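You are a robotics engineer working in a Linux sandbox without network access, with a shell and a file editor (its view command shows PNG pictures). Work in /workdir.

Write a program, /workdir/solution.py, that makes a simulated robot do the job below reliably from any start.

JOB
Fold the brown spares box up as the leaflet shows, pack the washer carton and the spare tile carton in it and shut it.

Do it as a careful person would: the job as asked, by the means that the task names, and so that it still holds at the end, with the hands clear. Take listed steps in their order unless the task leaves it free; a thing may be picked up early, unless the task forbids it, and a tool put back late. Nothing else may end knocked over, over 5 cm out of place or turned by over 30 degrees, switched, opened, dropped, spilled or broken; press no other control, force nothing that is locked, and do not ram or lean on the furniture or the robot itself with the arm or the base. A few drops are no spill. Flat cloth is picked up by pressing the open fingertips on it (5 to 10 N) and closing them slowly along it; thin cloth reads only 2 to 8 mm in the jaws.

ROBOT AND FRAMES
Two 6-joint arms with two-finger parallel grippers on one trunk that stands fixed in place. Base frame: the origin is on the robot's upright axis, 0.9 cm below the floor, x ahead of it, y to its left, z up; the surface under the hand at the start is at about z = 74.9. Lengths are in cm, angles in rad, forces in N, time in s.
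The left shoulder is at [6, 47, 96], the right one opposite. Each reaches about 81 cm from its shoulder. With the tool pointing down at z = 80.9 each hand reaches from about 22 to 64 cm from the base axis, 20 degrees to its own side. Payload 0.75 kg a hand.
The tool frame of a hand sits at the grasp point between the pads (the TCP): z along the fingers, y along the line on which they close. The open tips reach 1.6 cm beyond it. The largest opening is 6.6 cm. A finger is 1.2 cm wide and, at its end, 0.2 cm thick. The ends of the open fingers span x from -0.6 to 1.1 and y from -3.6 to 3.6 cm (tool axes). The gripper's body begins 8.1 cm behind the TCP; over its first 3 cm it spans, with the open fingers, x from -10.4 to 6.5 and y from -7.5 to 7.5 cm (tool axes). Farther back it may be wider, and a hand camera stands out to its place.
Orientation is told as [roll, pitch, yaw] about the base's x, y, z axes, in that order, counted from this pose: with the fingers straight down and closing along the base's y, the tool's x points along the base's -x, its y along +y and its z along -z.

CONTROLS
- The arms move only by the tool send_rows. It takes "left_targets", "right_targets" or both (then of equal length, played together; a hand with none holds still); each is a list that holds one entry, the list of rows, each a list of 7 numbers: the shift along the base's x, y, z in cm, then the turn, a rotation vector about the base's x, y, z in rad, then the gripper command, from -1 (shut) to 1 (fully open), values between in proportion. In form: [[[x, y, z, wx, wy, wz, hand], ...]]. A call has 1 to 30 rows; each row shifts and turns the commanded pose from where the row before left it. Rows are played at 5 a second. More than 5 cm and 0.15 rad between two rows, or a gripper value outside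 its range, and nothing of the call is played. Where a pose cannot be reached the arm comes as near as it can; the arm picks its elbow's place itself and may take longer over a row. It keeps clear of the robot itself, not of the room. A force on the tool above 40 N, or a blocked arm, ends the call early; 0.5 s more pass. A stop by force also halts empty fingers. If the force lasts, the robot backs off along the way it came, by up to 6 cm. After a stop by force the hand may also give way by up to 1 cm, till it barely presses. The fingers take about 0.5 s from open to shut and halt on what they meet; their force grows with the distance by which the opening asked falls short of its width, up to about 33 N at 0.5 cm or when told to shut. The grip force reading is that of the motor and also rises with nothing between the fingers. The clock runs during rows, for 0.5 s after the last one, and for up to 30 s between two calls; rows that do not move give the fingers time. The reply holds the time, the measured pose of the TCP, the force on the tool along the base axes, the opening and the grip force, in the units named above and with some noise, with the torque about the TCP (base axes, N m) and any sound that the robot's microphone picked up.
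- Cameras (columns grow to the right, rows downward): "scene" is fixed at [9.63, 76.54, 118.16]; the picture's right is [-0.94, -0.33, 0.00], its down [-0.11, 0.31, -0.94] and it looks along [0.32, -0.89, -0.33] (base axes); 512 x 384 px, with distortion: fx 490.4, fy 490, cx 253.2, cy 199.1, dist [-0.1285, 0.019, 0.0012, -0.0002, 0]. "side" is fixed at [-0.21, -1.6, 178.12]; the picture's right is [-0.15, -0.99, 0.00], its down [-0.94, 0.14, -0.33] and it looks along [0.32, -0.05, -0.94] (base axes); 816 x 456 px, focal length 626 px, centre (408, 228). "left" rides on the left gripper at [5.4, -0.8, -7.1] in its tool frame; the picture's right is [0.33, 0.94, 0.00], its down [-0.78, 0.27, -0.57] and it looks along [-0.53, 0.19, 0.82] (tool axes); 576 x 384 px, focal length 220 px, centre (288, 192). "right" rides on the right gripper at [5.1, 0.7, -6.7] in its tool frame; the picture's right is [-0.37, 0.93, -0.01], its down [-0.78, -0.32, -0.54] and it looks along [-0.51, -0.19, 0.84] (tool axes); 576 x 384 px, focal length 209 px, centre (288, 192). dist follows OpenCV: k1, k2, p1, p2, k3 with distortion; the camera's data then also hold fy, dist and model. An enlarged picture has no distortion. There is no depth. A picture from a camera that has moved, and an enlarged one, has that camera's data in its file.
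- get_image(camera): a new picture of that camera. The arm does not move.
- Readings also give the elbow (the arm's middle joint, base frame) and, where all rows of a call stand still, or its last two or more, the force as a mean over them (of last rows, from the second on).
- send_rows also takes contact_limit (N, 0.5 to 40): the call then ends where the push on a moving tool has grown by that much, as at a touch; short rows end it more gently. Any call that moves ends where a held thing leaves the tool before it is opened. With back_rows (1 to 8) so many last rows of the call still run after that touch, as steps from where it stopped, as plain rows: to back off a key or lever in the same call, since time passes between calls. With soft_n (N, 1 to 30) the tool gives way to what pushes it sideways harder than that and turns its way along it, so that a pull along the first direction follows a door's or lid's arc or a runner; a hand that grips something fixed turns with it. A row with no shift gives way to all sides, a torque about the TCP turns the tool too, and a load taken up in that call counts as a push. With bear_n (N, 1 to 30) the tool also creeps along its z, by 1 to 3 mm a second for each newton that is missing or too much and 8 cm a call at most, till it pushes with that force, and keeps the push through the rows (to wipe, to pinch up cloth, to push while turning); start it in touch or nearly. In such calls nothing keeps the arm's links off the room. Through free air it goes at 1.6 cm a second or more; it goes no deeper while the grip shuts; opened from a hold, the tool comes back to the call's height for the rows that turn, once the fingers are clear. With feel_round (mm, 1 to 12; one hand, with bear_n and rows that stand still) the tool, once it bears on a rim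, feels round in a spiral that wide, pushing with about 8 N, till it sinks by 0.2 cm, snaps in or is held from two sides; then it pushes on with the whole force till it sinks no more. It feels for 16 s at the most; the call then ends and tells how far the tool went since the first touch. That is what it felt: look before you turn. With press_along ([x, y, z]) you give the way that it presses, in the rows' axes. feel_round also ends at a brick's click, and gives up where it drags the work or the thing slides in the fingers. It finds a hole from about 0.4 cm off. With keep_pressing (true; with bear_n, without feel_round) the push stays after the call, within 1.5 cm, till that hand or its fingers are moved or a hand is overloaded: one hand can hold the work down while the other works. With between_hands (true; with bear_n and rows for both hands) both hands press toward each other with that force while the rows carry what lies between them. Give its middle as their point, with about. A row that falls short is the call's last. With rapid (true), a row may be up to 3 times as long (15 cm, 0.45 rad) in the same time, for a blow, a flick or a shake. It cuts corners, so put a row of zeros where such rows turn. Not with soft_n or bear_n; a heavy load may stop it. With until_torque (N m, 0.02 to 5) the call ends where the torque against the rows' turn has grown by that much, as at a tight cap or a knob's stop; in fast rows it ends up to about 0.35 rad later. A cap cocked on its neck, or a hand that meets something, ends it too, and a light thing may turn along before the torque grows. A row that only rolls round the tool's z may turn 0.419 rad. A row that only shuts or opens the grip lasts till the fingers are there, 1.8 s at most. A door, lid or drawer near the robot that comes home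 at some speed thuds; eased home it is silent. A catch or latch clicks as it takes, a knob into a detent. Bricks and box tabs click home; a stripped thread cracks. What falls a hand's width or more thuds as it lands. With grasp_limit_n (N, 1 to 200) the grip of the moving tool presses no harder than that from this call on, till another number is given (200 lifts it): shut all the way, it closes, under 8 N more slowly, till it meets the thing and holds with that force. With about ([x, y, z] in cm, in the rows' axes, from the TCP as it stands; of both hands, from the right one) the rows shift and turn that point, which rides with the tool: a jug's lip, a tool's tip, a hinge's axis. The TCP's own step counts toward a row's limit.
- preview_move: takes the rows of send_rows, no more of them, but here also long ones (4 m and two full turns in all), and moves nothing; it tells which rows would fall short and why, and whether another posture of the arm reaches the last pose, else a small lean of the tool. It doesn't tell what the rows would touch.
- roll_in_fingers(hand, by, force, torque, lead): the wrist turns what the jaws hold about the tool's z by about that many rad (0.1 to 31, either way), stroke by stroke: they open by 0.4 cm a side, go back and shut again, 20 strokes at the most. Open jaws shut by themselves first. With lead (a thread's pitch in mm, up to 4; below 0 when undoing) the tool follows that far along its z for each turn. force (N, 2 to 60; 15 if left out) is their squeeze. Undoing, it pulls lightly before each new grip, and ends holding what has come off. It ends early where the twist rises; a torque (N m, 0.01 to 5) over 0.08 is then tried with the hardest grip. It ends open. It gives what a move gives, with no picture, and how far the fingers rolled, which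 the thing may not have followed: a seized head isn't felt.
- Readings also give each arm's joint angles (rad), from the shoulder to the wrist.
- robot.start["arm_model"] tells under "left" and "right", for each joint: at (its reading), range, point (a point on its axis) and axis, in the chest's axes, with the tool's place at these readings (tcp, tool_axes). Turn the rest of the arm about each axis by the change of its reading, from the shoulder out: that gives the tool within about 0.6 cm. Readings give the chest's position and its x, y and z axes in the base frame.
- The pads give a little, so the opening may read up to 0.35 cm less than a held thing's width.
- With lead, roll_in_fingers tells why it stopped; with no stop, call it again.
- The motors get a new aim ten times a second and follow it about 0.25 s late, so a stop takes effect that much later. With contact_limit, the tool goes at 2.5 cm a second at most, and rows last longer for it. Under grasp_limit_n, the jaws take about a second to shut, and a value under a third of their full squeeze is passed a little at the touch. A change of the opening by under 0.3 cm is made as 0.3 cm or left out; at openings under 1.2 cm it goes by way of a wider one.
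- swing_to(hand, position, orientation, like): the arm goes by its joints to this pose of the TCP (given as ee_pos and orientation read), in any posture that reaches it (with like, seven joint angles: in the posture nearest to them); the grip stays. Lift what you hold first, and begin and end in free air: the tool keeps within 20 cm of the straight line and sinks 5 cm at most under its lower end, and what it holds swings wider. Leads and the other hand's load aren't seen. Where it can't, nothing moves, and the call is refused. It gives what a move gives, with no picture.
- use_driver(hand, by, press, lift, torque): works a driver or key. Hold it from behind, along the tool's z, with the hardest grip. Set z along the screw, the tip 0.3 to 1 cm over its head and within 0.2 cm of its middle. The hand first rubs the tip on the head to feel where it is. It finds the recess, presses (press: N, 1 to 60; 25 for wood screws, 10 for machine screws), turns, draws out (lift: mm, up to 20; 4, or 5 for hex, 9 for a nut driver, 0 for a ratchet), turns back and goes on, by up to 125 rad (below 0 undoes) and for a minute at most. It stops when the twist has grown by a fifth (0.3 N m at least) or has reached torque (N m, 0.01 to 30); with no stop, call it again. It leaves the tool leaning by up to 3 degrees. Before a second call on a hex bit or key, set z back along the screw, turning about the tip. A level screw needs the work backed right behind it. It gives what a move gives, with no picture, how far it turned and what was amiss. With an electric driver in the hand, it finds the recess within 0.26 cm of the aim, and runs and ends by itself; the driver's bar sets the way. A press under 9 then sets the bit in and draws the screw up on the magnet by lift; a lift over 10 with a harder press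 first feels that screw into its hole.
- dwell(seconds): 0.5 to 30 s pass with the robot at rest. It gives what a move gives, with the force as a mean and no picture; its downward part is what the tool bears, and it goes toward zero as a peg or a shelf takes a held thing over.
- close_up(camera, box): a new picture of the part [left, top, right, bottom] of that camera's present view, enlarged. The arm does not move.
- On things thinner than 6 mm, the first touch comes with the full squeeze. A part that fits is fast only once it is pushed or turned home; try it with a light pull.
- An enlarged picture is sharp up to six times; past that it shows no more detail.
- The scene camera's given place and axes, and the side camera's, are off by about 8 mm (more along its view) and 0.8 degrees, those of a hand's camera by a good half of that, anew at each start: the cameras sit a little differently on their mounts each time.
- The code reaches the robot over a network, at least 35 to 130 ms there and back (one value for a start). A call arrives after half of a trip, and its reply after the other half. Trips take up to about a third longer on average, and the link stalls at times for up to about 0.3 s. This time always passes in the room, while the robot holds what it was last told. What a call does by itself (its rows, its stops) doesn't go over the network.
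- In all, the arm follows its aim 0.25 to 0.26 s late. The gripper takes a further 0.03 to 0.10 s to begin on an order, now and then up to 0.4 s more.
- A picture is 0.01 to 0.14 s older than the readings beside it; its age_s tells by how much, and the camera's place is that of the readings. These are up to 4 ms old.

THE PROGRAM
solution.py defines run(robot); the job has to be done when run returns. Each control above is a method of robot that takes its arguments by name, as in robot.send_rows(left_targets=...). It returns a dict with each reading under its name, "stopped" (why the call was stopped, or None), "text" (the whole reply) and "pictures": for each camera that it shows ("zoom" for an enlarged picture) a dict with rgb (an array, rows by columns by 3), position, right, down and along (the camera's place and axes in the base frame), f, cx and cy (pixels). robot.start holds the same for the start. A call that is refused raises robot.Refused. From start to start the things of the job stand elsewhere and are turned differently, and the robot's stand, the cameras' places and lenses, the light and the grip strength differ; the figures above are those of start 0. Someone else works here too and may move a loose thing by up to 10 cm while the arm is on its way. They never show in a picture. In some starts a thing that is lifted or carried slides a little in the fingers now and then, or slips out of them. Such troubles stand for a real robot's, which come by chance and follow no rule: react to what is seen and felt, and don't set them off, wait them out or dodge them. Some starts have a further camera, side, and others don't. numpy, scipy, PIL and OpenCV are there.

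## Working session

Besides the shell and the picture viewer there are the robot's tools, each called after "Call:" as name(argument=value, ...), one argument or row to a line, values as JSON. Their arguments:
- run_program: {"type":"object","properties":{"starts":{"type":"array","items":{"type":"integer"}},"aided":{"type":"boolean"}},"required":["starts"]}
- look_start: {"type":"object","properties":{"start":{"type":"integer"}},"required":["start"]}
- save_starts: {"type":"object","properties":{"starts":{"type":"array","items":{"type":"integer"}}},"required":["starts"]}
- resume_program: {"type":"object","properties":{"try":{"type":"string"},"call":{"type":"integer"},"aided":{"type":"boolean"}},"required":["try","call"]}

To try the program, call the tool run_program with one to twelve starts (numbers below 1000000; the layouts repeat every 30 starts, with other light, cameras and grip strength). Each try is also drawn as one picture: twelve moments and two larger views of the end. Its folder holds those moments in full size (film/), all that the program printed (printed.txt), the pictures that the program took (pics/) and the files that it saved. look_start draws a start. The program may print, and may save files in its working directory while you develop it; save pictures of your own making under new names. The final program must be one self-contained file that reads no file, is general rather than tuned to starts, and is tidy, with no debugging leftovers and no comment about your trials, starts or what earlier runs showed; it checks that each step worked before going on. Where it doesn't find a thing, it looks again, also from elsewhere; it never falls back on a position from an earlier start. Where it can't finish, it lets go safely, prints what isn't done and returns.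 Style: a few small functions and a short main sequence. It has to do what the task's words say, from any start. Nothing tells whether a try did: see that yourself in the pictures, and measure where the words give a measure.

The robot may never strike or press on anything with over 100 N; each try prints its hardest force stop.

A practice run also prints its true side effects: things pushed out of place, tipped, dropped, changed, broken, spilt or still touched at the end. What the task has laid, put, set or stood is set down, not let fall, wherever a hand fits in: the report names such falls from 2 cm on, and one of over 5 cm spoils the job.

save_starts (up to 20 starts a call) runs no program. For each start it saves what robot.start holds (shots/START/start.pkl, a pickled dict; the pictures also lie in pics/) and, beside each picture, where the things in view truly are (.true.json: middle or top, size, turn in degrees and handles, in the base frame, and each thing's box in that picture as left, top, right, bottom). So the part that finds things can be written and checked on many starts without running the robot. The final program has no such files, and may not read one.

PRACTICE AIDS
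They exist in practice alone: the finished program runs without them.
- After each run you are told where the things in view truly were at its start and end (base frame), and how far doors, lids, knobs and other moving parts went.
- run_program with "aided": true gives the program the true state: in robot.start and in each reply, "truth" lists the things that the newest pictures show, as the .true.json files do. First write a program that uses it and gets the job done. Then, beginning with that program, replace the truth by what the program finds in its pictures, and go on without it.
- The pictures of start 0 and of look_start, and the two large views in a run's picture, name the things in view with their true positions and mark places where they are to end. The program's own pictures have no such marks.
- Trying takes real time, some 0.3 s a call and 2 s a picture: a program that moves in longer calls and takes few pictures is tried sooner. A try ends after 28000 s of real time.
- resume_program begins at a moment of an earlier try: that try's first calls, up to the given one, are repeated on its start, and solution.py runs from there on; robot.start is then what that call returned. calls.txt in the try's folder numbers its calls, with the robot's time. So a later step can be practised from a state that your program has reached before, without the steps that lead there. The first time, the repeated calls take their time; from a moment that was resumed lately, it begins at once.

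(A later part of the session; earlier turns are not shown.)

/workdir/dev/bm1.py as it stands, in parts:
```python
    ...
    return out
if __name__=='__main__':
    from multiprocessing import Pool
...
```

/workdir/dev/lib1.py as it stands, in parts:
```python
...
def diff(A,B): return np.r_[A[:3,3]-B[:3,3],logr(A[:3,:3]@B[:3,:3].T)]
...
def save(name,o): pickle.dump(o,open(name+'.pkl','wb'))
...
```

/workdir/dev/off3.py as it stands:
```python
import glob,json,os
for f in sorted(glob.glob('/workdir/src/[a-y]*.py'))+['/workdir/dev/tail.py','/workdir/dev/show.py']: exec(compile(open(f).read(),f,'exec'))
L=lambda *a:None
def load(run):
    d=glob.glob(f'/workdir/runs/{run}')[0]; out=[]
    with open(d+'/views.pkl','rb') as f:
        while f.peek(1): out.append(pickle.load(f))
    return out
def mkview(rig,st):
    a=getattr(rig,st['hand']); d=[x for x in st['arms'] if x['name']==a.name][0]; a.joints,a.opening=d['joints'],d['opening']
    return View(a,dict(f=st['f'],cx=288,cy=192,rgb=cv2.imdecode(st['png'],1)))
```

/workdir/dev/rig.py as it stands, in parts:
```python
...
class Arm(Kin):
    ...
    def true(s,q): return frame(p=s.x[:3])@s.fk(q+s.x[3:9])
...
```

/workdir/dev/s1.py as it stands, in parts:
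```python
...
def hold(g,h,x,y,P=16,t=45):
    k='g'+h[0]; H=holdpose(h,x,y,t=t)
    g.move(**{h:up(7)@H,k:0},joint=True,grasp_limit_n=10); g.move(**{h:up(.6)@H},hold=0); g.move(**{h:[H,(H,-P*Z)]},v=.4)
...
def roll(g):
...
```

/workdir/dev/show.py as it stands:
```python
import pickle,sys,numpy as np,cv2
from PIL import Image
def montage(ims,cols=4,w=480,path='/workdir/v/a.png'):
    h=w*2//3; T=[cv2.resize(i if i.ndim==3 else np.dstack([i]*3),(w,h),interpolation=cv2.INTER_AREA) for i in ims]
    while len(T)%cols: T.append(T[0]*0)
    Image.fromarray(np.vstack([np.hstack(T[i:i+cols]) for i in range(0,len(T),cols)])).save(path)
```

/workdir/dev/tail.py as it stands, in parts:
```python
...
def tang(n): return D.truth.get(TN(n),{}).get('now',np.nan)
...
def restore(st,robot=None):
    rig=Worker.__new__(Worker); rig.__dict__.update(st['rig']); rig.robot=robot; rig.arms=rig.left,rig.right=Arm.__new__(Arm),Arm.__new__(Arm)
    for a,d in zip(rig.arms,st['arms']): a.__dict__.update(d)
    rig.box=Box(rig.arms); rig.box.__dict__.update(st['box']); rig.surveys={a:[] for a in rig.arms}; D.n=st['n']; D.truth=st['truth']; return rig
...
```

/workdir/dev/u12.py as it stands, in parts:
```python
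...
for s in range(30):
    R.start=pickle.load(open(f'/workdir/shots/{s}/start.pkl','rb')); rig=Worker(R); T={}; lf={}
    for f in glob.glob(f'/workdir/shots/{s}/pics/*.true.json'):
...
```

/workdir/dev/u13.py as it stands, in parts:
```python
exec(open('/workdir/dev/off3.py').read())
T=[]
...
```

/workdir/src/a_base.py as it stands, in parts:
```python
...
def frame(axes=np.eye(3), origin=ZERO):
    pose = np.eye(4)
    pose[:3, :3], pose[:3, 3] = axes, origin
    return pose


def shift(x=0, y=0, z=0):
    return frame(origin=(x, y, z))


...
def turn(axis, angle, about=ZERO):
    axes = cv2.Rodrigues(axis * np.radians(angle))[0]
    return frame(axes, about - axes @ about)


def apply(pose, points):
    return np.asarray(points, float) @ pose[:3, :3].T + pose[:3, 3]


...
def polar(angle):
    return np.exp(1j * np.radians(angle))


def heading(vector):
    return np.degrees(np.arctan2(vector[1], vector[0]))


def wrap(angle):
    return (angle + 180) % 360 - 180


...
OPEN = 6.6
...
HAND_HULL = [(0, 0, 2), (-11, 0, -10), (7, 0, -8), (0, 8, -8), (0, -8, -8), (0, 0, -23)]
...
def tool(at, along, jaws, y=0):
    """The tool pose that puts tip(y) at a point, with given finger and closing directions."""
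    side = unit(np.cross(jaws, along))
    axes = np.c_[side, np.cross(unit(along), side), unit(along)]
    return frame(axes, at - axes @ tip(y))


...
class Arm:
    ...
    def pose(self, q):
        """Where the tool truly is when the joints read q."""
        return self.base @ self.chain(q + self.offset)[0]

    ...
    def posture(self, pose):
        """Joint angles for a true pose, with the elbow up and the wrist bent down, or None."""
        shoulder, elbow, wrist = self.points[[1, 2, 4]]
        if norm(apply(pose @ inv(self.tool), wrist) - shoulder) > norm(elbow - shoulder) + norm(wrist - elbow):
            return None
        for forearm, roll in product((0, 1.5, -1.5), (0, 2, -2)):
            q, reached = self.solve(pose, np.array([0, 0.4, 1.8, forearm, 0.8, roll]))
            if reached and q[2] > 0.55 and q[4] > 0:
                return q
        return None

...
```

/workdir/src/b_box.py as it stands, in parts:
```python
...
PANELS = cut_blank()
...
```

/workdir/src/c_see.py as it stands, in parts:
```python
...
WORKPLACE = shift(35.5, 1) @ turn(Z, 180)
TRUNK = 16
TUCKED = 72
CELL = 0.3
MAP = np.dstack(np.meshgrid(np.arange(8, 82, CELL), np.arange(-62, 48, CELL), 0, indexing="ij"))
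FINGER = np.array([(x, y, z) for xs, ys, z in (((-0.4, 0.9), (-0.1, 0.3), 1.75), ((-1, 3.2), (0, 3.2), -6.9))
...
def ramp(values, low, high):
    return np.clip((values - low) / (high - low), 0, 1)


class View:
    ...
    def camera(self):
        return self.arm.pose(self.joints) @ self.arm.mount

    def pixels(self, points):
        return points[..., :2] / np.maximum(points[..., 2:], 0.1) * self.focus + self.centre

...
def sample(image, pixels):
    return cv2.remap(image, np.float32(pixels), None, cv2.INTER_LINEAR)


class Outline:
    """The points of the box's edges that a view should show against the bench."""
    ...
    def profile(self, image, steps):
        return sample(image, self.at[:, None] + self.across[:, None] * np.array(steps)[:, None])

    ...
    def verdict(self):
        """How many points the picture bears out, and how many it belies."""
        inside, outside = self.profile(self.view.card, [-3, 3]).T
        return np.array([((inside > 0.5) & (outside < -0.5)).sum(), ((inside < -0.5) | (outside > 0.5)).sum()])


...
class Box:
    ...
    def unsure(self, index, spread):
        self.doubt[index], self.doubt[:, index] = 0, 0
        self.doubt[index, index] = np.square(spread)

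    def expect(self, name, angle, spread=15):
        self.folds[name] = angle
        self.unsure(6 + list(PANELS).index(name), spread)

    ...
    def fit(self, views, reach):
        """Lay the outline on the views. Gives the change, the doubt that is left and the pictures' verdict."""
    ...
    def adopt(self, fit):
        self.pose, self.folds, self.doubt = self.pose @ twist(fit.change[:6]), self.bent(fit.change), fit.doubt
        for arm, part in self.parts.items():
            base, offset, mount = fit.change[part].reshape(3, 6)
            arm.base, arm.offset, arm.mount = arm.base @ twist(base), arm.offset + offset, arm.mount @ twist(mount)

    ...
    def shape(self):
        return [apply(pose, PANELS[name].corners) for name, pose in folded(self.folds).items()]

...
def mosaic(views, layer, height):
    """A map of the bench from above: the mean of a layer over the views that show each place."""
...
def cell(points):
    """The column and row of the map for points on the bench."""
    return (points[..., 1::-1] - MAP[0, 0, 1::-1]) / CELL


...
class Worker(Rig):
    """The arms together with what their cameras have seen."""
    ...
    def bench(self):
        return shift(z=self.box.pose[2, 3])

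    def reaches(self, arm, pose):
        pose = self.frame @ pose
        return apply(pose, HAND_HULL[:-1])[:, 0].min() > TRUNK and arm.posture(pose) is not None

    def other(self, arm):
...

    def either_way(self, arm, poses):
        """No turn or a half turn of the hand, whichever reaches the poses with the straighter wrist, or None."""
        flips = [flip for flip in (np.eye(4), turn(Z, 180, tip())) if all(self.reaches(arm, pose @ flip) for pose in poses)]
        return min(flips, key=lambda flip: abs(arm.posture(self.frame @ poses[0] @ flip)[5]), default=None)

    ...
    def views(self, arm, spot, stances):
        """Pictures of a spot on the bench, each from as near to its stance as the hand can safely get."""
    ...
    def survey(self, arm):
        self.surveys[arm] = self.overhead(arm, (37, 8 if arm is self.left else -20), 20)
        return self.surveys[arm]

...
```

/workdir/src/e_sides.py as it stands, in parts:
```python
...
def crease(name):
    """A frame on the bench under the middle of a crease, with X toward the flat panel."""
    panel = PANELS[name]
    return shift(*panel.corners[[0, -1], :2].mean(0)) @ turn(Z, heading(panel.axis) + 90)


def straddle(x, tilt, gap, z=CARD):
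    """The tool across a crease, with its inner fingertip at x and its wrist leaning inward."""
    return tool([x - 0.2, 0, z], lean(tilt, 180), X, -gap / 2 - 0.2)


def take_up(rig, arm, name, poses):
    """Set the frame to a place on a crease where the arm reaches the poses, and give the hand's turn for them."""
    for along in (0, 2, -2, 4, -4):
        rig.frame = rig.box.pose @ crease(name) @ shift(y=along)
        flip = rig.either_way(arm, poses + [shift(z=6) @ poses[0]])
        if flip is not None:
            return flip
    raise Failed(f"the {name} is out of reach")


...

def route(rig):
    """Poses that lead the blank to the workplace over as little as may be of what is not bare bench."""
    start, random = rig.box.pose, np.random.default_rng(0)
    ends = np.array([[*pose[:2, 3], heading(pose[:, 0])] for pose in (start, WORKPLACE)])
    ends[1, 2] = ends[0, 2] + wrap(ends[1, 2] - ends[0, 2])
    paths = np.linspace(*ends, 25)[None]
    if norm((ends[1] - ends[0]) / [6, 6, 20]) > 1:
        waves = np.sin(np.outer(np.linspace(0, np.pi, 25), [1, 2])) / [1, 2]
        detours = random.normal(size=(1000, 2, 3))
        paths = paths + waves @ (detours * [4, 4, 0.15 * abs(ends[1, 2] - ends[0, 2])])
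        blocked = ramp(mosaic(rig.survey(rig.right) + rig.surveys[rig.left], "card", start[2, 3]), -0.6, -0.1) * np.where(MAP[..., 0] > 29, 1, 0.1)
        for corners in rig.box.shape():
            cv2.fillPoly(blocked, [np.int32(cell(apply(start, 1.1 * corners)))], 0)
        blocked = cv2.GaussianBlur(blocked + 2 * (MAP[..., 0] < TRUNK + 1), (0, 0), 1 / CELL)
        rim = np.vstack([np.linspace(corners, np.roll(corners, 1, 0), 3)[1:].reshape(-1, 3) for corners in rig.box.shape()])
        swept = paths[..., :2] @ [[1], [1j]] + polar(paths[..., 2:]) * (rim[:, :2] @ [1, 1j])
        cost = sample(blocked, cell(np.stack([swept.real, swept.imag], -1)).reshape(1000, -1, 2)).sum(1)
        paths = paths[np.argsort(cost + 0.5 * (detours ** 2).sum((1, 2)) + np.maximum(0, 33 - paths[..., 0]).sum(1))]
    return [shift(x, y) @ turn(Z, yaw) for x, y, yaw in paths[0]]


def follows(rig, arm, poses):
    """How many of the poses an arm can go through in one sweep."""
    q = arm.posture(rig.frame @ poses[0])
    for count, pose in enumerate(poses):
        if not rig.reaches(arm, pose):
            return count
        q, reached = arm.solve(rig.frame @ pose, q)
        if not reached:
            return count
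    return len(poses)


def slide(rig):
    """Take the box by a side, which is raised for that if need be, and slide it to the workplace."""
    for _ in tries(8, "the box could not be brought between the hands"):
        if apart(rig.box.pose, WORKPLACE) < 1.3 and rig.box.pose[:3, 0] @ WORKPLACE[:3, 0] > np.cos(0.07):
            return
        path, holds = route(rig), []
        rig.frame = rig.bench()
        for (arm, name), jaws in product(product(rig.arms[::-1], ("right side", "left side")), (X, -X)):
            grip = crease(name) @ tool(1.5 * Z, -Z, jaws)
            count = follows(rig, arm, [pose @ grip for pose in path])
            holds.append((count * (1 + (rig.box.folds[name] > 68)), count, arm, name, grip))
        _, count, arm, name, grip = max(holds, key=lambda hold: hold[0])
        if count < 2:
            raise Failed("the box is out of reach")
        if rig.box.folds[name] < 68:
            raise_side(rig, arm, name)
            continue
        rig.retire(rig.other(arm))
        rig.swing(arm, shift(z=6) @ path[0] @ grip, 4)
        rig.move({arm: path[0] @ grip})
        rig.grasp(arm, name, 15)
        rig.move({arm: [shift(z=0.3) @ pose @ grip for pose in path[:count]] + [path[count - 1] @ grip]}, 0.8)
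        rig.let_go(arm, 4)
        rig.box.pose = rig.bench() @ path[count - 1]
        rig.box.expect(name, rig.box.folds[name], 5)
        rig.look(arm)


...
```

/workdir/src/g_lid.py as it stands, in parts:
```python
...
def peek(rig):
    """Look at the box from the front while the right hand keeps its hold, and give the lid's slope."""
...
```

```bash
cd /workdir && for s in 38 48 55; do echo == $s; sed -n '/CK clear/,/TROUBLE/p' runs/076_start$s/log.txt | grep -vE 'unsound' | cut -c1-110 | head -34; done
```

```text
== 38
106 CK clear_workplace  t=313/265
106 route t=313/265
121   look r (33.0,-5.6,-91) moved 0.0,-0.0,-0 fit 222/50/0 
121 prise right right side 2.2 t=362/303
129   jaws r 4.8 10 -> 6.01 8.8 [-3.72  1.45 24.6 ] [ 0.04 -0.08 -0.11]
149   look r (32.9,-6.1,-91) moved 0.5,-0.1,-0 fit 236/47/0 
149 prise right right side 1.4 t=418/362
158   jaws r 4.8 10 -> 6.04 9.0 [-2.4   0.06 26.5 ] [-0.05 -0.12 -0.12]
178   look r (32.8,-6.6,-91) moved 0.5,-0.1,-0 fit 229/52/0 
178 prise right right side 3 t=477/424
187   jaws r 4.8 10 -> 5.77 8.5 [-1.49 -0.43 21.  ] [ 0.2  -0.23 -0.06]
207   look r (32.7,-7.1,-91) moved 0.5,-0.1,-0 fit 227/48/0 
207 prise right right side 0.6 t=537/492
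216   jaws r 4.8 10 -> 5.77 8.7 [-2.3  -0.05 24.  ] [ 0.15 -0.11 -0.15]
236   look r (32.5,-7.6,-92) moved 0.5,-0.1,-0 fit 216/55/0 
236 prise right right side 3.8 t=596/582
245   jaws r 4.8 10 -> 5.03 9.3 [ 0.68  0.72 27.6 ] [ 0.73 -0.17 -0.04]
254   look r (32.6,-7.8,-92) moved 0.2,0.1,-0 fit 225/54/0 
254 prise right right side 2.2 t=639/623
263   jaws r 4.8 10 -> 5.97 8.7 [-2.44  1.22 21.9 ] [ 0.01 -0.14 -0.14]
283   look r (32.6,-7.9,-92) moved 0.2,-0.0,-0 fit 221/61/0 RS=18/19
283 prise right right side 1.4 t=699/741
292   jaws r 4.8 5 -> 5.42 6.4 [-2.74  1.   25.9 ] [ 0.01 -0.23 -0.14]
314   look r (32.5,-8.0,-93) moved 0.1,-0.1,-1 fit 216/55/0 RS=36/36
314 pinch_fold right right side 4.5 148 36 t=761/782
352   look r (32.5,-7.9,-93) moved -0.1,0.0,-0 fit 212/48/0 RS=73/72
352 pinch_fold right right side 4.5 36 t=826/825
390   look r (32.6,-7.9,-93) moved -0.1,0.1,-0 fit 208/48/1 RS=83/82
390 route t=889/869
400   jaws r 0 15 -> 0.2 17.4 [ 1.  -0.5  1.2] [-0.32 -0.32 -0.26]
414   look r (35.3,0.2,-180) moved 0.2,0.8,0 fit 204/12/1 
450   look r (35.2,0.2,-180) moved 0.1,0.1,0 fit 280/24/0 
462   look l (35.3,0.2,-180) moved -0.1,-0.1,-0 fit 302/43/1 
462 prise left left side 2.2 t=1113/991
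== 48
110 CK clear_workplace  t=332/272
110 route t=332/272
127   look r (37.4,-28.7,-98) moved 0.0,0.0,0 fit 275/17/0 
127 prise right right side 2.2 t=382/306
135   jaws r 4.8 10 -> 6.24 8.3 [-0.62  2.23 26.4 ] [-0.23 -0.07 -0.02]
155   look r (37.3,-28.9,-98) moved 0.2,-0.0,-0 fit 281/18/0 RS=4/4
155 prise right right side 1.4 t=441/373
164   jaws r 4.8 10 -> 6.2 8.0 [ 0.64 -2.33 23.5 ] [-0.22 -0.07 -0.04]
185   look r (37.4,-28.7,-98) moved -0.2,0.0,-0 fit 275/16/0 RS=19/20
185 prise right right side 3 t=503/445
194   jaws r 4.8 5 -> 5.64 5.7 [-2.45  0.85 21.6 ] [-0.26 -0.16 -0.04]
218   look r (37.4,-28.5,-99) moved -0.2,0.0,-1 fit 253/12/1 RS=39/38
218 pinch_fold right right side 4.5 148 36 t=570/549
256   look r (37.5,-28.4,-99) moved -0.0,0.1,0 fit 228/9/1 RS=82/79
256 route t=636/681
267   jaws r 0 15 -> 0.2 16.7 [ 0.5  0.4 -0.6] [-0.4   0.   -0.27]
281   look r (35.3,0.7,-180) moved 0.2,0.3,0 fit 216/20/0 
301   look r (35.3,0.7,180) moved -0.0,-0.0,-0 fit 361/40/1 
328   look l (35.3,0.8,180) moved -0.0,-0.0,0 fit 276/23/1 
328 prise left left side 2.2 t=870/791
328 TROUBLE swing < prise < raise_side < fold_sides < carry_out out of the left hand's reach RS=79 LFE=1
== 55
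123 CK clear_workplace  t=356/284
123 route t=356/284
140   look r (33.3,-0.8,-98) moved 0.0,-0.0,-0 fit 313/5/2 
140 prise right right side 2.2 t=409/321
148   jaws r 4.8 10 -> 6.02 8.1 [-0.89 -0.83 23.5 ] [ 0.   -0.24 -0.07]
168   look r (33.4,-0.8,-98) moved 0.0,0.0,-0 fit 298/4/1 RS=18/18
168 prise right right side 1.4 t=468/392
177   jaws r 4.8 5 -> 5.41 6.3 [-1.17 -0.27 23.5 ] [-0.04 -0.17 -0.09]
200   look r (33.3,-0.9,-98) moved 0.1,-0.0,-0 fit 297/17/1 RS=35/34
200 pinch_fold right right side 4.5 148 36 t=533/490
239   look r (33.3,1.2,-98) moved -2.1,-0.3,0 fit 269/11/1 RS=63/61
239 pinch_fold right right side 4.5 36 t=614/656
239 TROUBLE take_up < pinch_fold < raise_side < slide < fold_sides < carry_out the right side is out of reach 
```

```bash
cd /workdir && cat > dev/v3.py <<'E'
exec(open('/workdir/dev/off3.py').read())
T=[]
for arg in sys.argv[1:]:
    run,n,k=arg.split(':'); ss=[s for s in load(run) if s['n']<=int(n)][-int(k):]; rig=restore(ss[-1]); V=[mkview(rig,s) for s in ss]; b=rig.box
    for x in PANELS:
        if tang(x)==tang(x): b.expect(x,tang(x),1)
    b.unsure([0,1,5],[2,2,.1]); b.adopt(b.fit(V,24))
    for v in V:
        o=Outline(v,inv(v.camera())@b.pose,b.folds); i,u=o.profile(v.card,[-3,3]).T; a=v.rgb.astype(np.uint8).copy()
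        for p,x,y in zip(o.at,i,u): cv2.circle(a,tuple(map(int,np.clip(p,-99,999))),2,(255,0,0) if y>.5 else (255,0,255) if x<-.5 else (0,255,255) if x>.5 and y<-.5 else (255,255,0),-1)
        cv2.putText(a,f'{run[-2:]} {n} {o.verdict()}',(4,24),0,.8,(255,255,0),2); T.append(a)
montage(T,3,480)
E
python3 dev/v3.py 076_start31:226:3 076_start57:340:2 076_start40:708:1; ls runs/076_start38/film
```

```text
00_0s.png
01_43s.png
02_105s.png
03_167s.png
04_274s.png
05_390s.png
06_606s.png
07_843s.png
08_1050s.png
09_1232s.png
10_1527s.png
11_1715s.png
```

View /workdir/v/a.png

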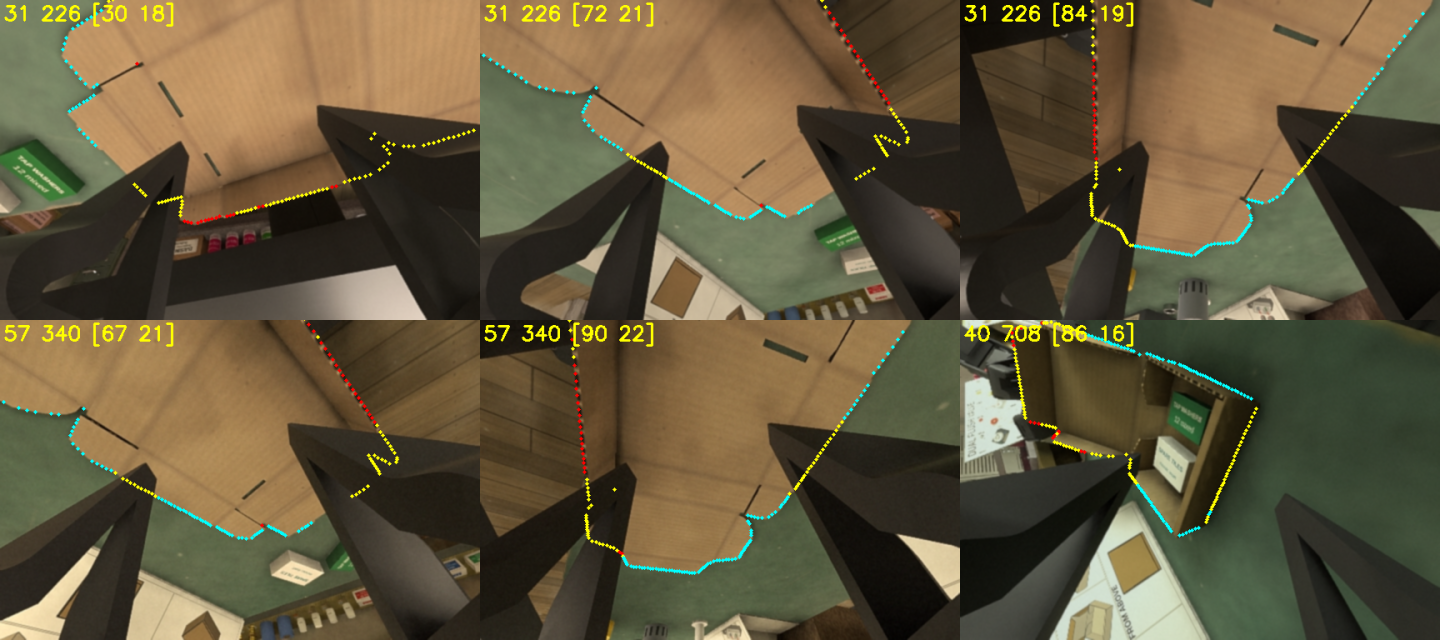

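```bash
cd /workdir && grep -A12 'lower_lid' runs/076_start40/log.txt | grep look | cut -c1-110 | head -8; python3 - <<'E'
import cv2,numpy as np,pickle
fs=['04_274s','07_843s','08_1050s','11_1715s']
cv2.imwrite('v/a.png',np.hstack([cv2.resize(cv2.imread(f'runs/076_start38/film/{f}.png')[:,54:586],(384,288),interpolation=cv2.INTER_AREA) for f in fs]))
last={}
with open('runs/076_start38/views.pkl','rb') as f:
    while f.peek(1):
        s=pickle.load(f)
        for k,t in s['truth'].items():
            if 'centre' in t and not k.startswith('brown spares box ') :
                k2=k+(str(t['centre'][1]>0) if k=='leaflet' else ''); c=np.array(t['centre'][:2])
                if k2 not in last or np.linalg.norm(c-last[k2])>1.5: print(s['n'],k2,t['centre'],t.get('yaw'),t.get('size') if k=='leaflet' else ''); last[k2]=c
E
```

```text
708   look l (35.5,4.0,180) moved 0.0,0.0,0 fit 85/39/3 BW=40/38 L=0/4
708   look l (35.5,4.0,180) moved 0.0,0.0,0 fit 85/40/3 
710   look l (35.5,4.0,180) moved 0.0,0.0,0 fit 95/48/4 
730   look r (35.5,4.0,180) moved 0.0,0.0,0 fit 58/221/0 BW=40/11 L=0/-1
730   look r (33.6,12.3,174) moved 1.9,-8.3,-6 fit 371/0/1 BW=11/11
747   look l (35.5,4.0,180) moved 0.0,0.0,0 fit 99/46/3 BW=40/40 L=-1/4
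747   look l (35.5,4.0,180) moved 0.0,0.0,0 fit 97/48/3 
749   look l (35.5,4.0,180) moved 0.0,0.0,0 fit 105/52/3 
8 brown spares box [33.1, -5.4, 73.5] -90.0 
8 washer carton [26.7, 15.9, 74.2] -44.0 
8 spare tile carton [41.3, 19.8, 74.4] -107.0 
8 yellow float [35.3, -29.9, 74.9] -70.0 
8 valve housing [46.2, -34.3, 76.8] -67.0 
8 plunger tube [53.0, -27.0, 77.9] -74.0 
8 seal ring [37.6, -37.1, 73.8] -94.0 
12 ring weight [50.3, -41.7, 74.0] -90.0 
83 washer carton [34.9, 28.1, 74.2] -21.0 
90 leafletTrue [60.1, 37.5, 86.6] -84.0 [42.0, 19.3, 26.5]
101 spare tile carton [26.7, 24.6, 74.4] -116.0 
203 brown spares box [32.8, -6.9, 73.5] -91.0 
408 brown spares box [35.3, 0.4, 73.5] -179.0 
```

View /workdir/v/a.png

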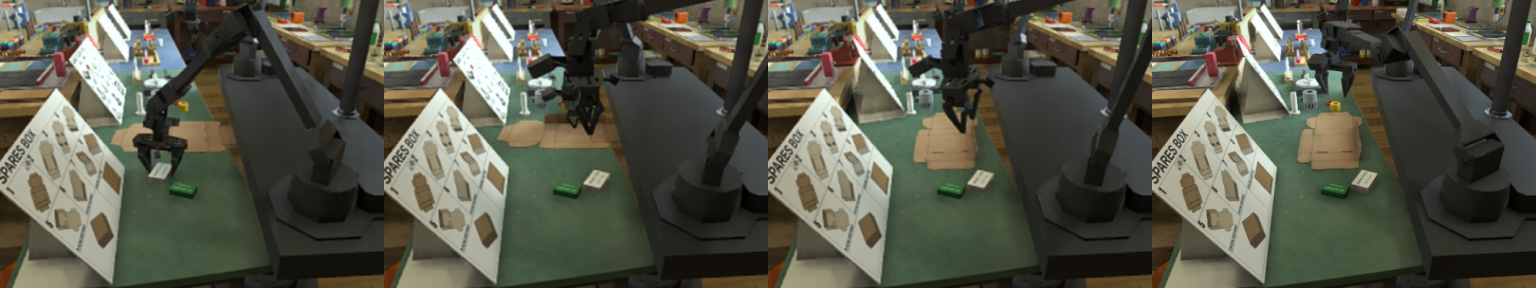

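```bash
cd /workdir && cat > dev/u14.py <<'E'
exec(open('/workdir/dev/off3.py').read())
S=load('076_start38'); print([(s['n'],s['hand'][0]) for s in S if 380<s['n']<455]); T=[]
for n in (397,414,450):
    ss=[s for s in S if s['n']<=n][-3:]; rig=restore(ss[-1]); V=[mkview(rig,s) for s in ss]; b=rig.box
    for v in V: v.r,v.g,v.b=[v.rgb[...,i]*v.shown for i in range(3)]
    a=np.uint8(np.dstack([mosaic(V,c,b.pose[2,3]) for c in 'rgb'])).copy()
    if n==397:
        ls=[s for s in S if s['n']<=n and s['hand']=='left'][-3:]; rig.surveys[rig.left]=[mkview(rig,s) for s in ls]; rig.survey=lambda arm:V
        for P in route(rig)[::3]:
            print(P[:2,3].round(1),round(heading(P[:,0])),end='; ')
            cv2.polylines(a,[cv2.convexHull(np.int32(cell(apply(P,np.vstack(b.shape())))))],True,(0,255,255),1)
    T.append(cv2.resize(a[:,30:286],None,fx=2,fy=2))
Image.fromarray(np.hstack(T)).save('/workdir/v/a.png')
E
python3 dev/u14.py
```

```text
[(386, 'r'), (388, 'r'), (390, 'r'), (392, 'r'), (394, 'r'), (396, 'r'), (408, 'r'), (411, 'r'), (414, 'r'), (421, 'l'), (424, 'l'), (426, 'l'), (429, 'l'), (433, 'l'), (436, 'l'), (439, 'l'), (446, 'r'), (448, 'r'), (450, 'r')]
[32.6 -7.9] -93; [37.2 -4.6] -111; [40.  -1.7] -128; [40.3  0.5] -143; [38.3  1.9] -154; [35.7  2.6] -163; [34.1  2.5] -170; [34.1  1.9] -175; [35.5  1. ] -180; 
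```

View /workdir/v/a.png

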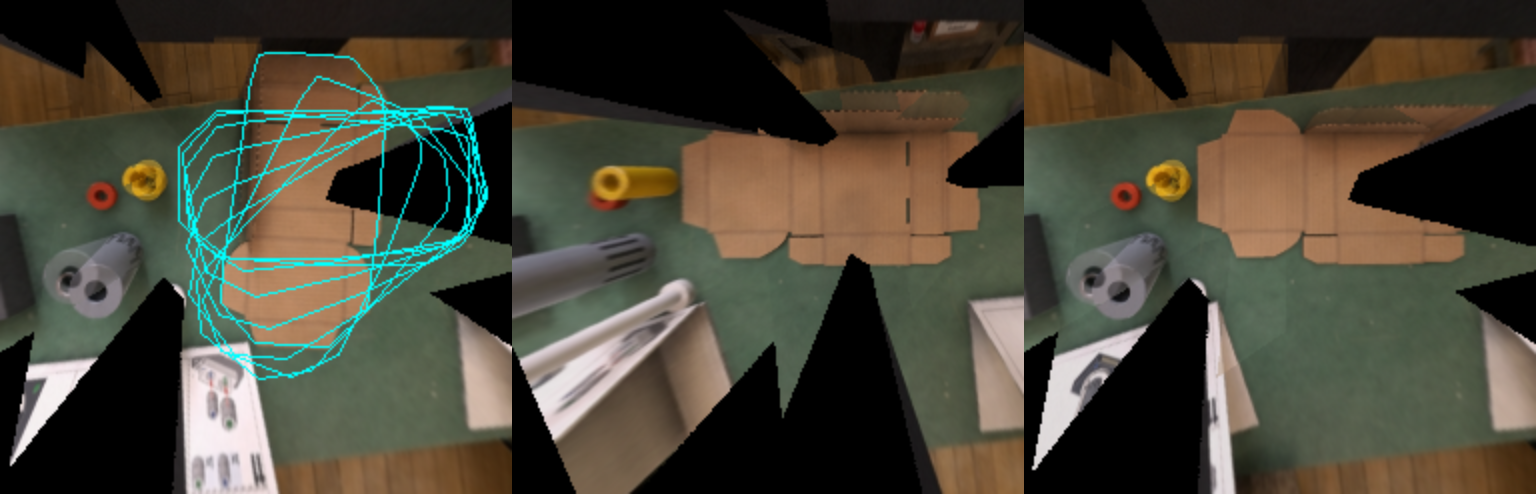

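```bash
cd /workdir && python3 - <<'E'
p='src/e_sides.py'; s=open(p).read()
a=s.index('def route('); b=s.index('def follows(')
s=s[:a]+'''def obstacles(rig):
    """A map of what is neither bare bench nor the blank, fading out beside it."""
    blocked = ramp(mosaic(rig.survey(rig.right) + rig.surveys[rig.left], "card", rig.box.pose[2, 3]), -0.6, -0.1)
    for corners in rig.box.shape():
        cv2.fillPoly(blocked, [np.int32(cell(apply(rig.box.pose, 1.1 * corners)))], 0)
    blocked = blocked * np.where(MAP[..., 0] > 29, 1, 0.02) + (MAP[..., 0] < TRUNK)
    return cv2.GaussianBlur(cv2.dilate(blocked, np.ones((5, 5))), (0, 0), 1 / CELL)


def route(rig):
    """Poses that lead the blank to the workplace by a short way that keeps its rim off other things."""
    ends = np.array([[*pose[:2, 3], heading(pose[:, 0])] for pose in (rig.box.pose, WORKPLACE)])
    ends[1, 2] = ends[0, 2] + wrap(ends[1, 2] - ends[0, 2])
    path, scale = np.linspace(*ends, 25), np.array([4, 4, 14])
    if norm((ends[1] - ends[0]) / scale) > 1.5:
        blocked, random = obstacles(rig), np.random.default_rng(0)
        rim = np.vstack([np.linspace(corners, np.roll(corners, 1, 0), 3)[1:].reshape(-1, 3) for corners in rig.box.shape()])
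        waves = np.sin(np.outer(np.linspace(0, np.pi, 25), [1, 2, 3, 4])) / [1, 2, 3, 4]
        for spread in np.geomspace(1, 0.05, 16):
            paths = path + waves @ random.normal(0, spread, (300, 4, 3)) * scale
            paths[0] = path
            swept = paths[..., :2] @ [[1], [1j]] + polar(paths[..., 2:]) * (rim[:, :2] @ [1, 1j])
            met = sample(blocked, cell(np.stack([swept.real, swept.imag], -1)).reshape(300, -1, 2)).reshape(swept.shape)
            cost = (met * abs(np.gradient(swept, axis=1))).sum((1, 2)) + 2 * (np.diff(paths / scale, axis=1) ** 2).sum((1, 2))
            path = paths[np.argmin(cost + np.maximum(0, 33 - paths[..., 0]).sum(1))]
    return [shift(x, y) @ turn(Z, yaw) for x, y, yaw in path]


'''+s[b:]
open(p,'w').write(s)
E
cat > dev/u15.py <<'E'
exec(open('/workdir/dev/off3.py').read())
def things(s):
    T={}
    for k in (s%30,s%30+30):
      for f in glob.glob(f'/workdir/shots/{k}/pics/*.true.json'):
        for t in json.load(open(f))['things']:
            if 'centre' in t and 'size' in t and not t['name'].startswith('brown spares box ') and 'carton' not in t['name']: T.setdefault(t['name']+(str(round(t['centre'][1]/8)) if t['name']=='leaflet' else ''),t)
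    return T
def clear(path,shape,T):
    rim=np.vstack([np.linspace(c,np.roll(c,1,0),9)[1:].reshape(-1,3) for c in shape]); pts=np.vstack([apply(P,rim) for P in path]); o=[]
    for k,t in T.items():
        if 'box' in k: continue
        q=abs(apply(inv(shift(*t['centre'][:2])@turn(Z,t['yaw'])),pts)[:,:2]); h=np.array(t['size'][:2])/2
        o.append((round(((q-h).max(1) if 'leaflet' in k or 'base' in k else norm(q,axis=1)-h.max()).min(),1),k))
    return min(o)
if __name__=='__main__':
  class R: pass
  out=[]; real=obstacles
  for s in range(30):
    R.start=pickle.load(open(f'/workdir/shots/{s}/start.pkl','rb')); rig=Worker(R); T=things(s); b=T['brown spares box']; rig.box.pose=shift(*b['centre'][:2])@turn(Z,b['yaw']); rig.box.folds['right side']=80
    B=np.float32(MAP[...,0]<TRUNK)+.02*(MAP[...,0]<22)
    for k,t in T.items():
        if 'box' in k: continue
        q=abs(apply(inv(shift(*t['centre'][:2])@turn(Z,t['yaw'])),MAP)[...,:2]); h=np.array(t['size'][:2])/2; B=B+(((q-h).max(2) if 'leaflet' in k or 'base' in k else norm(q,axis=2)-h.max())<0)
    obstacles=lambda rig:cv2.GaussianBlur(cv2.dilate(B,np.ones((5,5))),(0,0),1/CELL); p=route(rig)
    out.append(f"{s}:{clear(p,rig.box.shape(),T)[0]}({clear(p[:1],rig.box.shape(),T)[0]},{clear(p[-1:],rig.box.shape(),T)[0]})L{sum('leaflet' in k for k in T)}")
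  print(*out); obstacles=real; M=[]
  for d in sorted(glob.glob('/workdir/runs/07[26]_*')):
    run=d.split('/')[-1]; ns=[int(l.split()[0]) for l in open(d+'/log.txt') if ' route ' in l]; n=ns[1]; S=load(run); ss=[s for s in S if s['n']>n][:3]; rig=restore(ss[-1]); V=[mkview(rig,s) for s in ss]
    rig.surveys[rig.left]=[mkview(rig,s) for s in [s for s in S if s['n']<=n and s['hand']=='left'][-3:]]; rig.survey=lambda arm:V; t=time.time(); p=route(rig); T=things(int(run[9:]))
    print(run[-2:],*clear(p,rig.box.shape(),T),end='; '); a=np.dstack([np.uint8(np.clip(obstacles(rig),0,1)*255)]*3).copy()
    for P in p[::3]: cv2.polylines(a,[cv2.convexHull(np.int32(cell(apply(P,np.vstack(rig.box.shape())))))],True,(0,200,255),1)
    cv2.putText(a,run[-2:],(4,24),0,.8,(255,0,0),2); M.append(a)
  montage(M,5,300)
E
python3 dev/u15.py
```

```text
Traceback (most recent call last):
  File "/workdir/dev/u15.py", line 26, in <module>
    out.append(f"{s}:{clear(p,rig.box.shape(),T)[0]}({clear(p[:1],rig.box.shape(),T)[0]},{clear(p[-1:],rig.box.shape(),T)[0]})L{sum('leaflet' in k for k in T)}")
                      ~~~~~^^^^^^^^^^^^^^^^^^^^^
  File "/workdir/dev/u15.py", line 15, in clear
    return min(o)
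ValueError: min() iterable argument is empty
```

View /workdir/v/a.png

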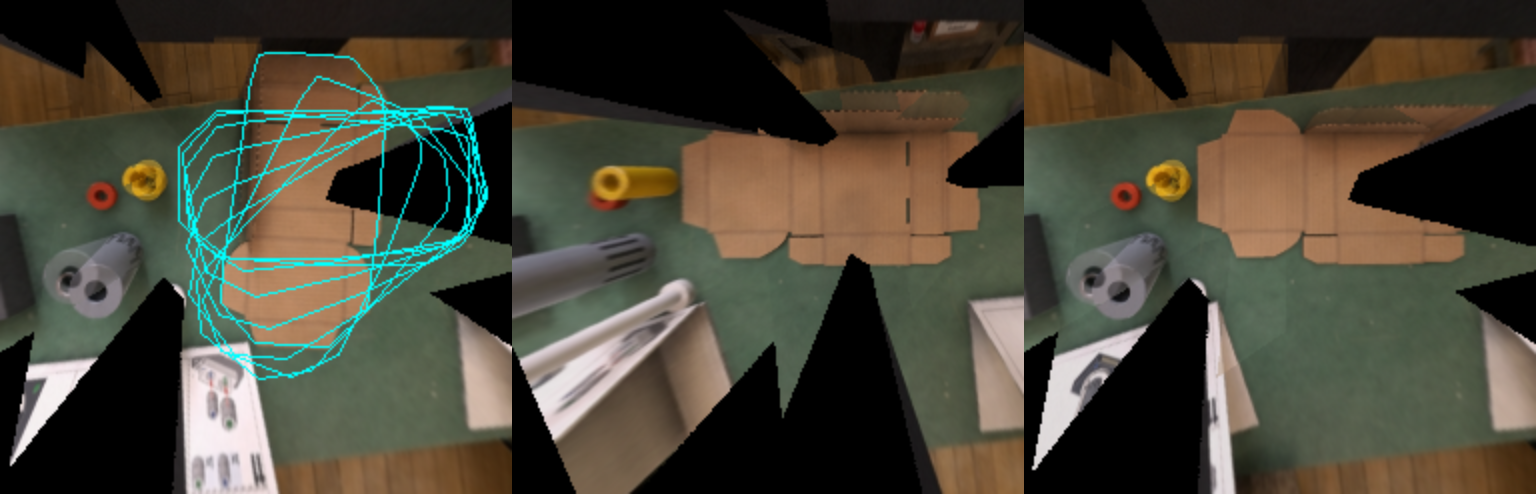

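```bash
cd /workdir && sed -i "s/return min(o)/return min(o+[(99,'')])/" dev/u15.py && python3 dev/u15.py
```

```text
0:1.4(1.4,18.3)L1 1:7.3(18.0,8.1)L0 2:5.4(5.4,7.4)L1 3:6.5(9.0,12.2)L1 4:99(99,99)L0 5:1.3(2.8,2.0)L1 6:2.1(6.5,2.1)L0 7:3.5(3.5,11.2)L1 8:1.7(8.6,1.7)L0 9:5.2(5.2,25.5)L0 10:13.2(14.9,15.8)L0 11:99(99,99)L0 12:12.5(16.4,20.9)L0 13:5.4(12.9,8.9)L0 14:12.0(12.0,16.5)L0 15:99(99,99)L0 16:1.6(6.7,3.7)L1 17:3.8(3.8,11.6)L1 18:17.7(17.7,28.0)L0 19:2.6(3.0,4.1)L1 20:-0.2(7.5,-0.2)L1 21:11.8(15.9,14.6)L0 22:99(99,99)L0 23:99(99,99)L0 24:9.5(15.3,16.6)L0 25:1.7(1.7,4.7)L1 26:6.1(7.9,14.0)L0 27:11.7(14.3,22.4)L0 28:1.0(2.3,4.1)L1 29:2.2(5.7,5.2)L1
30 2.1 leaflet-9; 33 9.4 leaflet-8; 35 -1.4 leaflet2; 39 5.4 plunger tube; 45 99 ; 52 99 ; 31 6.4 yellow float; 34 99 ; 38 1.0 plunger tube; 40 15.7 valve housing; 48 18.0 valve housing; 55 -0.4 leaflet4; 57 12.2 plunger tube; 58 -1.3 leaflet0; 
```

View /workdir/v/a.png

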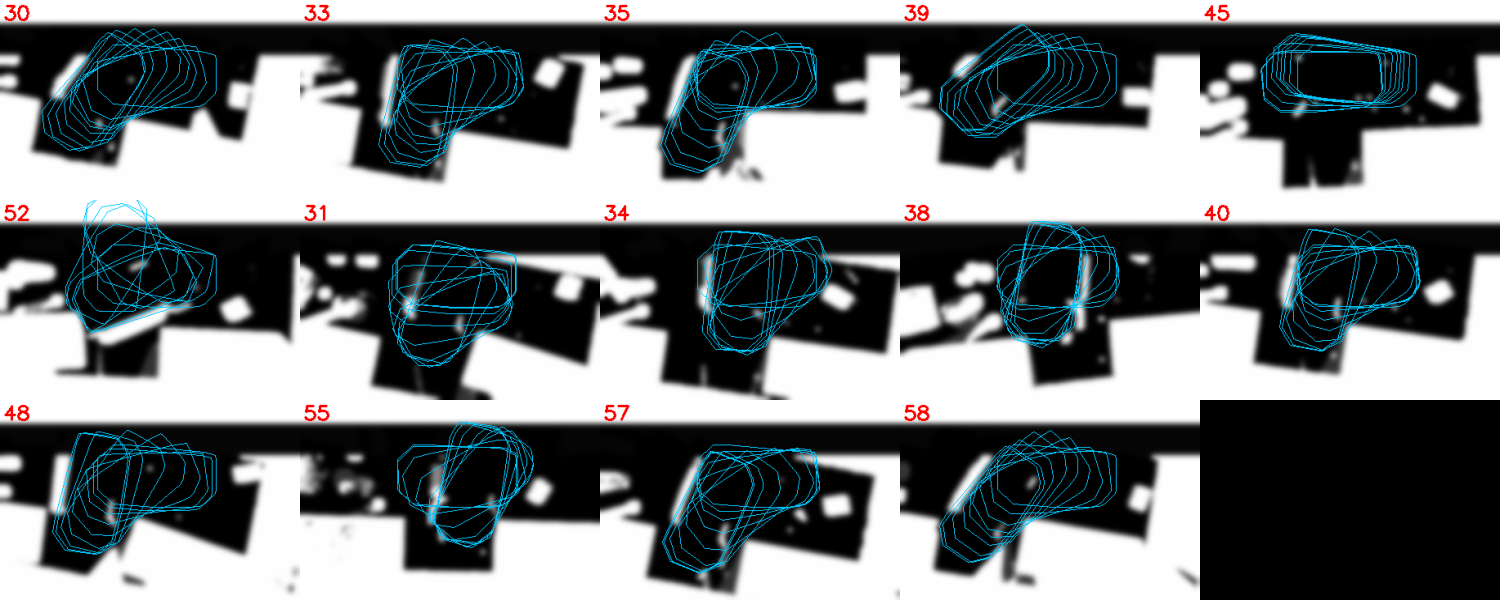

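```bash
cd /workdir && python3 - <<'E'
p='src/e_sides.py'; s=open(p).read()
a=s.index('def obstacles('); b=s.index('def route(')
s=s[:a]+'''def obstacles(rig):
    """A map of what is neither bare bench nor the box, fading out beside it."""
    views = rig.survey(rig.left) + rig.survey(rig.right)
    for view, corners in product(views, rig.box.shape()):
        outline = [np.int32(view.pixels(apply(inv(view.camera()) @ rig.box.pose, corners)))]
        view.card = cv2.polylines(cv2.fillPoly(view.card, outline, -1), outline, True, -1, 7) * view.shown
    blocked = ramp(mosaic(views, "card", rig.box.pose[2, 3]), -0.6, -0.1) * np.where(MAP[..., 0] > 29, 1, 0.02)
    return cv2.GaussianBlur(cv2.dilate(blocked, np.ones((5, 5))), (0, 0), 1 / CELL) + np.maximum(0, TRUNK - MAP[..., 0])


'''+s[b:]
s=s.replace('''    for along in (0, 2, -2, 4, -4):
''','''    for bend, along in product((0.8, 0.55, 0.3), (0, 2, -2, 4, -4)):
''').replace("poses + [shift(z=6) @ poses[0]])","poses + [shift(z=6) @ poses[0]], bend)")
open(p,'w').write(s)
p='src/a_base.py'; s=open(p).read(); s=s.replace("q[2] > 0.55 and","q[2] > 0.2 and"); open(p,'w').write(s)
p='src/c_see.py'; s=open(p).read()
s=s.replace('''    def reaches(self, arm, pose):
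        pose = self.frame @ pose
        return apply(pose, HAND_HULL[:-1])[:, 0].min() > TRUNK and arm.posture(pose) is not None
''','''    def reaches(self, arm, pose, bend=BENT):
        """Whether the hand gets to a pose clear of the trunk, with the elbow still bent by so many rad."""
        q = arm.posture(self.frame @ pose)
        return q is not None and q[2] > bend and apply(self.frame @ pose, HAND_HULL[:-1])[:, 0].min() > TRUNK
''').replace("def either_way(self, arm, poses):","def either_way(self, arm, poses, bend=BENT):").replace("self.reaches(arm, pose @ flip) for","self.reaches(arm, pose @ flip, bend) for").replace("TUCKED = 72\n","TUCKED = 72\nBENT = 0.55\n")
old='''        return np.array([((inside > 0.5) & (outside < -0.5)).sum(), ((inside < -0.5) | (outside > 0.5)).sum()])
'''
assert old in s
s=s.replace(old,'''        even = np.ptp(self.profile(self.view.colour[..., 0], [-3, 0, 3]), axis=1) < 0.2
        return np.array([((inside > 0.5) & (outside < -0.5)).sum(), ((inside < -0.5) | (outside > 0.5) & even).sum()])
''')
open(p,'w').write(s)
E
cat > dev/u16.py <<'E'
exec(open('/workdir/dev/u15.py').read().split("if __name__")[0])
class R: pass
for s in range(30):
    R.start=pickle.load(open(f'/workdir/shots/{s}/start.pkl','rb')); rig=Worker(R); b=things(s)['brown spares box']; rig.box.pose=shift(*b['centre'][:2],74.2)@turn(Z,b['yaw'])
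    if b['centre'][1]<-13 and abs(b['yaw']+100)<30 and s!=3: continue
    if s==3: rig.box.pose=shift(z=74.2)@WORKPLACE
    o=[]
    for arm,name in product(rig.arms[::-1],('right side','left side')):
        P=[straddle(-2.4,0,OPEN),straddle(-2.4,36,OPEN)]
        try: f=take_up(rig,arm,name,P); o.append(f"{arm.name[0]}{name[0]} {min(arm.posture(rig.frame@p@f)[2] for p in P):.2f}@{(inv(rig.box.pose@crease(name))@rig.frame)[1,3]:.0f}")
        except Failed: o.append('-')
    print(s,b['centre'][:2],b['yaw'],*o)
E
python3 dev/u16.py
```

```text
1 [40.5, -9.6] -104.0 rr 1.04@-0 rl 0.88@4 - -
2 [34.3, -8.6] -88.0 rr 1.29@0 rl 1.08@0 - -
3 [41.7, -19.6] -98.0 rr 0.82@2 rl 0.74@-4 lr 0.83@0 ll 0.90@4
4 [36.4, -12.4] -93.0 rr 1.39@-0 rl 1.19@0 - -
8 [33.1, -5.4] -90.0 rr 1.14@0 rl 0.87@0 - -
9 [32.9, -24.2] -136.0 rr 1.89@0 rl 1.72@0 - -
11 [36.8, -7.2] -114.0 rr 1.05@0 rl 0.69@0 - -
15 [36.4, -13.3] -174.0 rr 1.44@0 rl 1.26@-0 - -
17 [36.7, -11.8] -93.0 rr 1.35@0 rl 1.15@0 - -
19 [31.1, -7.0] -90.0 rr 1.30@0 rl 1.08@0 - -
22 [44.3, -16.8] 23.0 rr 0.88@0 rl 1.17@0 - -
25 [33.1, -1.1] -98.0 rr 0.82@0 - - ll 0.88@4
```

```bash
cd /workdir && python3 - <<'E'
p='src/c_see.py'; s=open(p).read()
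s=s.replace('''        """Whether the hand gets to a pose clear of the trunk, with the elbow still bent by so many rad."""
        q = arm.posture(self.frame @ pose)
        return q is not None and q[2] > bend and apply(self.frame @ pose, HAND_HULL[:-1])[:, 0].min() > TRUNK
''','''        """Whether the hand gets to a pose clear of the trunk and the joints' ends, the elbow bent by so many rad."""
        pose = self.frame @ pose
        q = arm.posture(pose) if apply(pose, HAND_HULL[:-1])[:, 0].min() > TRUNK else None
        return q is not None and q[2] > bend and abs(q - arm.range.T).min() > bend / 10
''')
open(p,'w').write(s)
p='src/e_sides.py'; s=open(p).read()
old=s[s.index('        path, holds = route(rig), []'):s.index('        if count < 2:')]
s=s.replace(old,'''        path = route(rig)
        count, arm, name, grip = side_grip(rig, path)
''').replace('''def slide(rig):''','''def side_grip(rig, path):
    """(poses followed, arm, side, tool pose) of the best hold for a path. A side that is up, or easily raised, counts more."""
    rig.frame, holds = rig.bench(), []
    for arm, name, jaws in product(rig.arms[::-1], ("right side", "left side"), (X, -X)):
        grip = crease(name) @ tool(1.5 * Z, -Z, jaws)
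        count = follows(rig, arm, [pose @ grip for pose in path])
        easy = any(all(rig.reaches(arm, path[0] @ crease(name) @ shift(y=along) @ straddle(-2.4, tilt, OPEN), 0.8)
                       for tilt in (0, 36)) for along in (4, -4))
        holds.append((count * (4 if rig.box.folds[name] > 68 else 1 + easy), count, arm, name, grip))
    return max(holds, key=lambda hold: hold[0])[1:]


def slide(rig):''')
open(p,'w').write(s)
E
python3 - <<'E'
s=open('/workdir/dev/u15.py').read()
s=s.replace("rig.survey=lambda arm:V;","rig.survey=lambda arm:V if arm is rig.right else rig.surveys[rig.left];")
a=s.index('    out.append(f"{s}'); b=s.index('  print(*out)')
s=s[:a]+'''    rig.box.folds['right side']=0; rig.box.pose[2,3]=74.2; h=side_grip(rig,p); out.append(f"{s}:{clear(p,rig.box.shape(),T)[0]}/{h[1].name[0]}{h[2][0]}{h[0]}")\n'''+s[b:]
open('/workdir/dev/u15.py','w').write(s)
E
python3 dev/u15.py
```

```text
0:1.4/rr25 1:7.3/rr25 2:5.4/rr25 3:6.5/rr25 4:99/rr25 5:1.3/rr25 6:2.1/rr25 7:3.5/rr25 8:1.7/rr25 9:5.2/rr25 10:11.2/rr25 11:99/rr25 12:12.5/rr25 13:5.4/rr25 14:8.4/rr25 15:99/rr25 16:1.6/rr25 17:3.8/rr25 18:14.0/rr25 19:2.6/rr25 20:-0.2/rr25 21:11.8/rr25 22:99/rl18 23:99/rr25 24:9.5/rr25 25:1.7/rr25 26:4.2/rr25 27:11.7/rr25 28:1.0/rr25 29:2.2/rr25
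30 2.1 leaflet-9; 33 6.1 leaflet-8; 35 -0.0 leaflet2; 39 5.4 plunger tube; 45 99 ; 52 99 ; 31 5.9 yellow float; 34 99 ; 38 0.9 plunger tube; 40 9.3 valve housing; 48 16.2 valve housing; 55 -0.4 leaflet4; 57 7.1 plunger tube; 58 0.2 leaflet0; 
```

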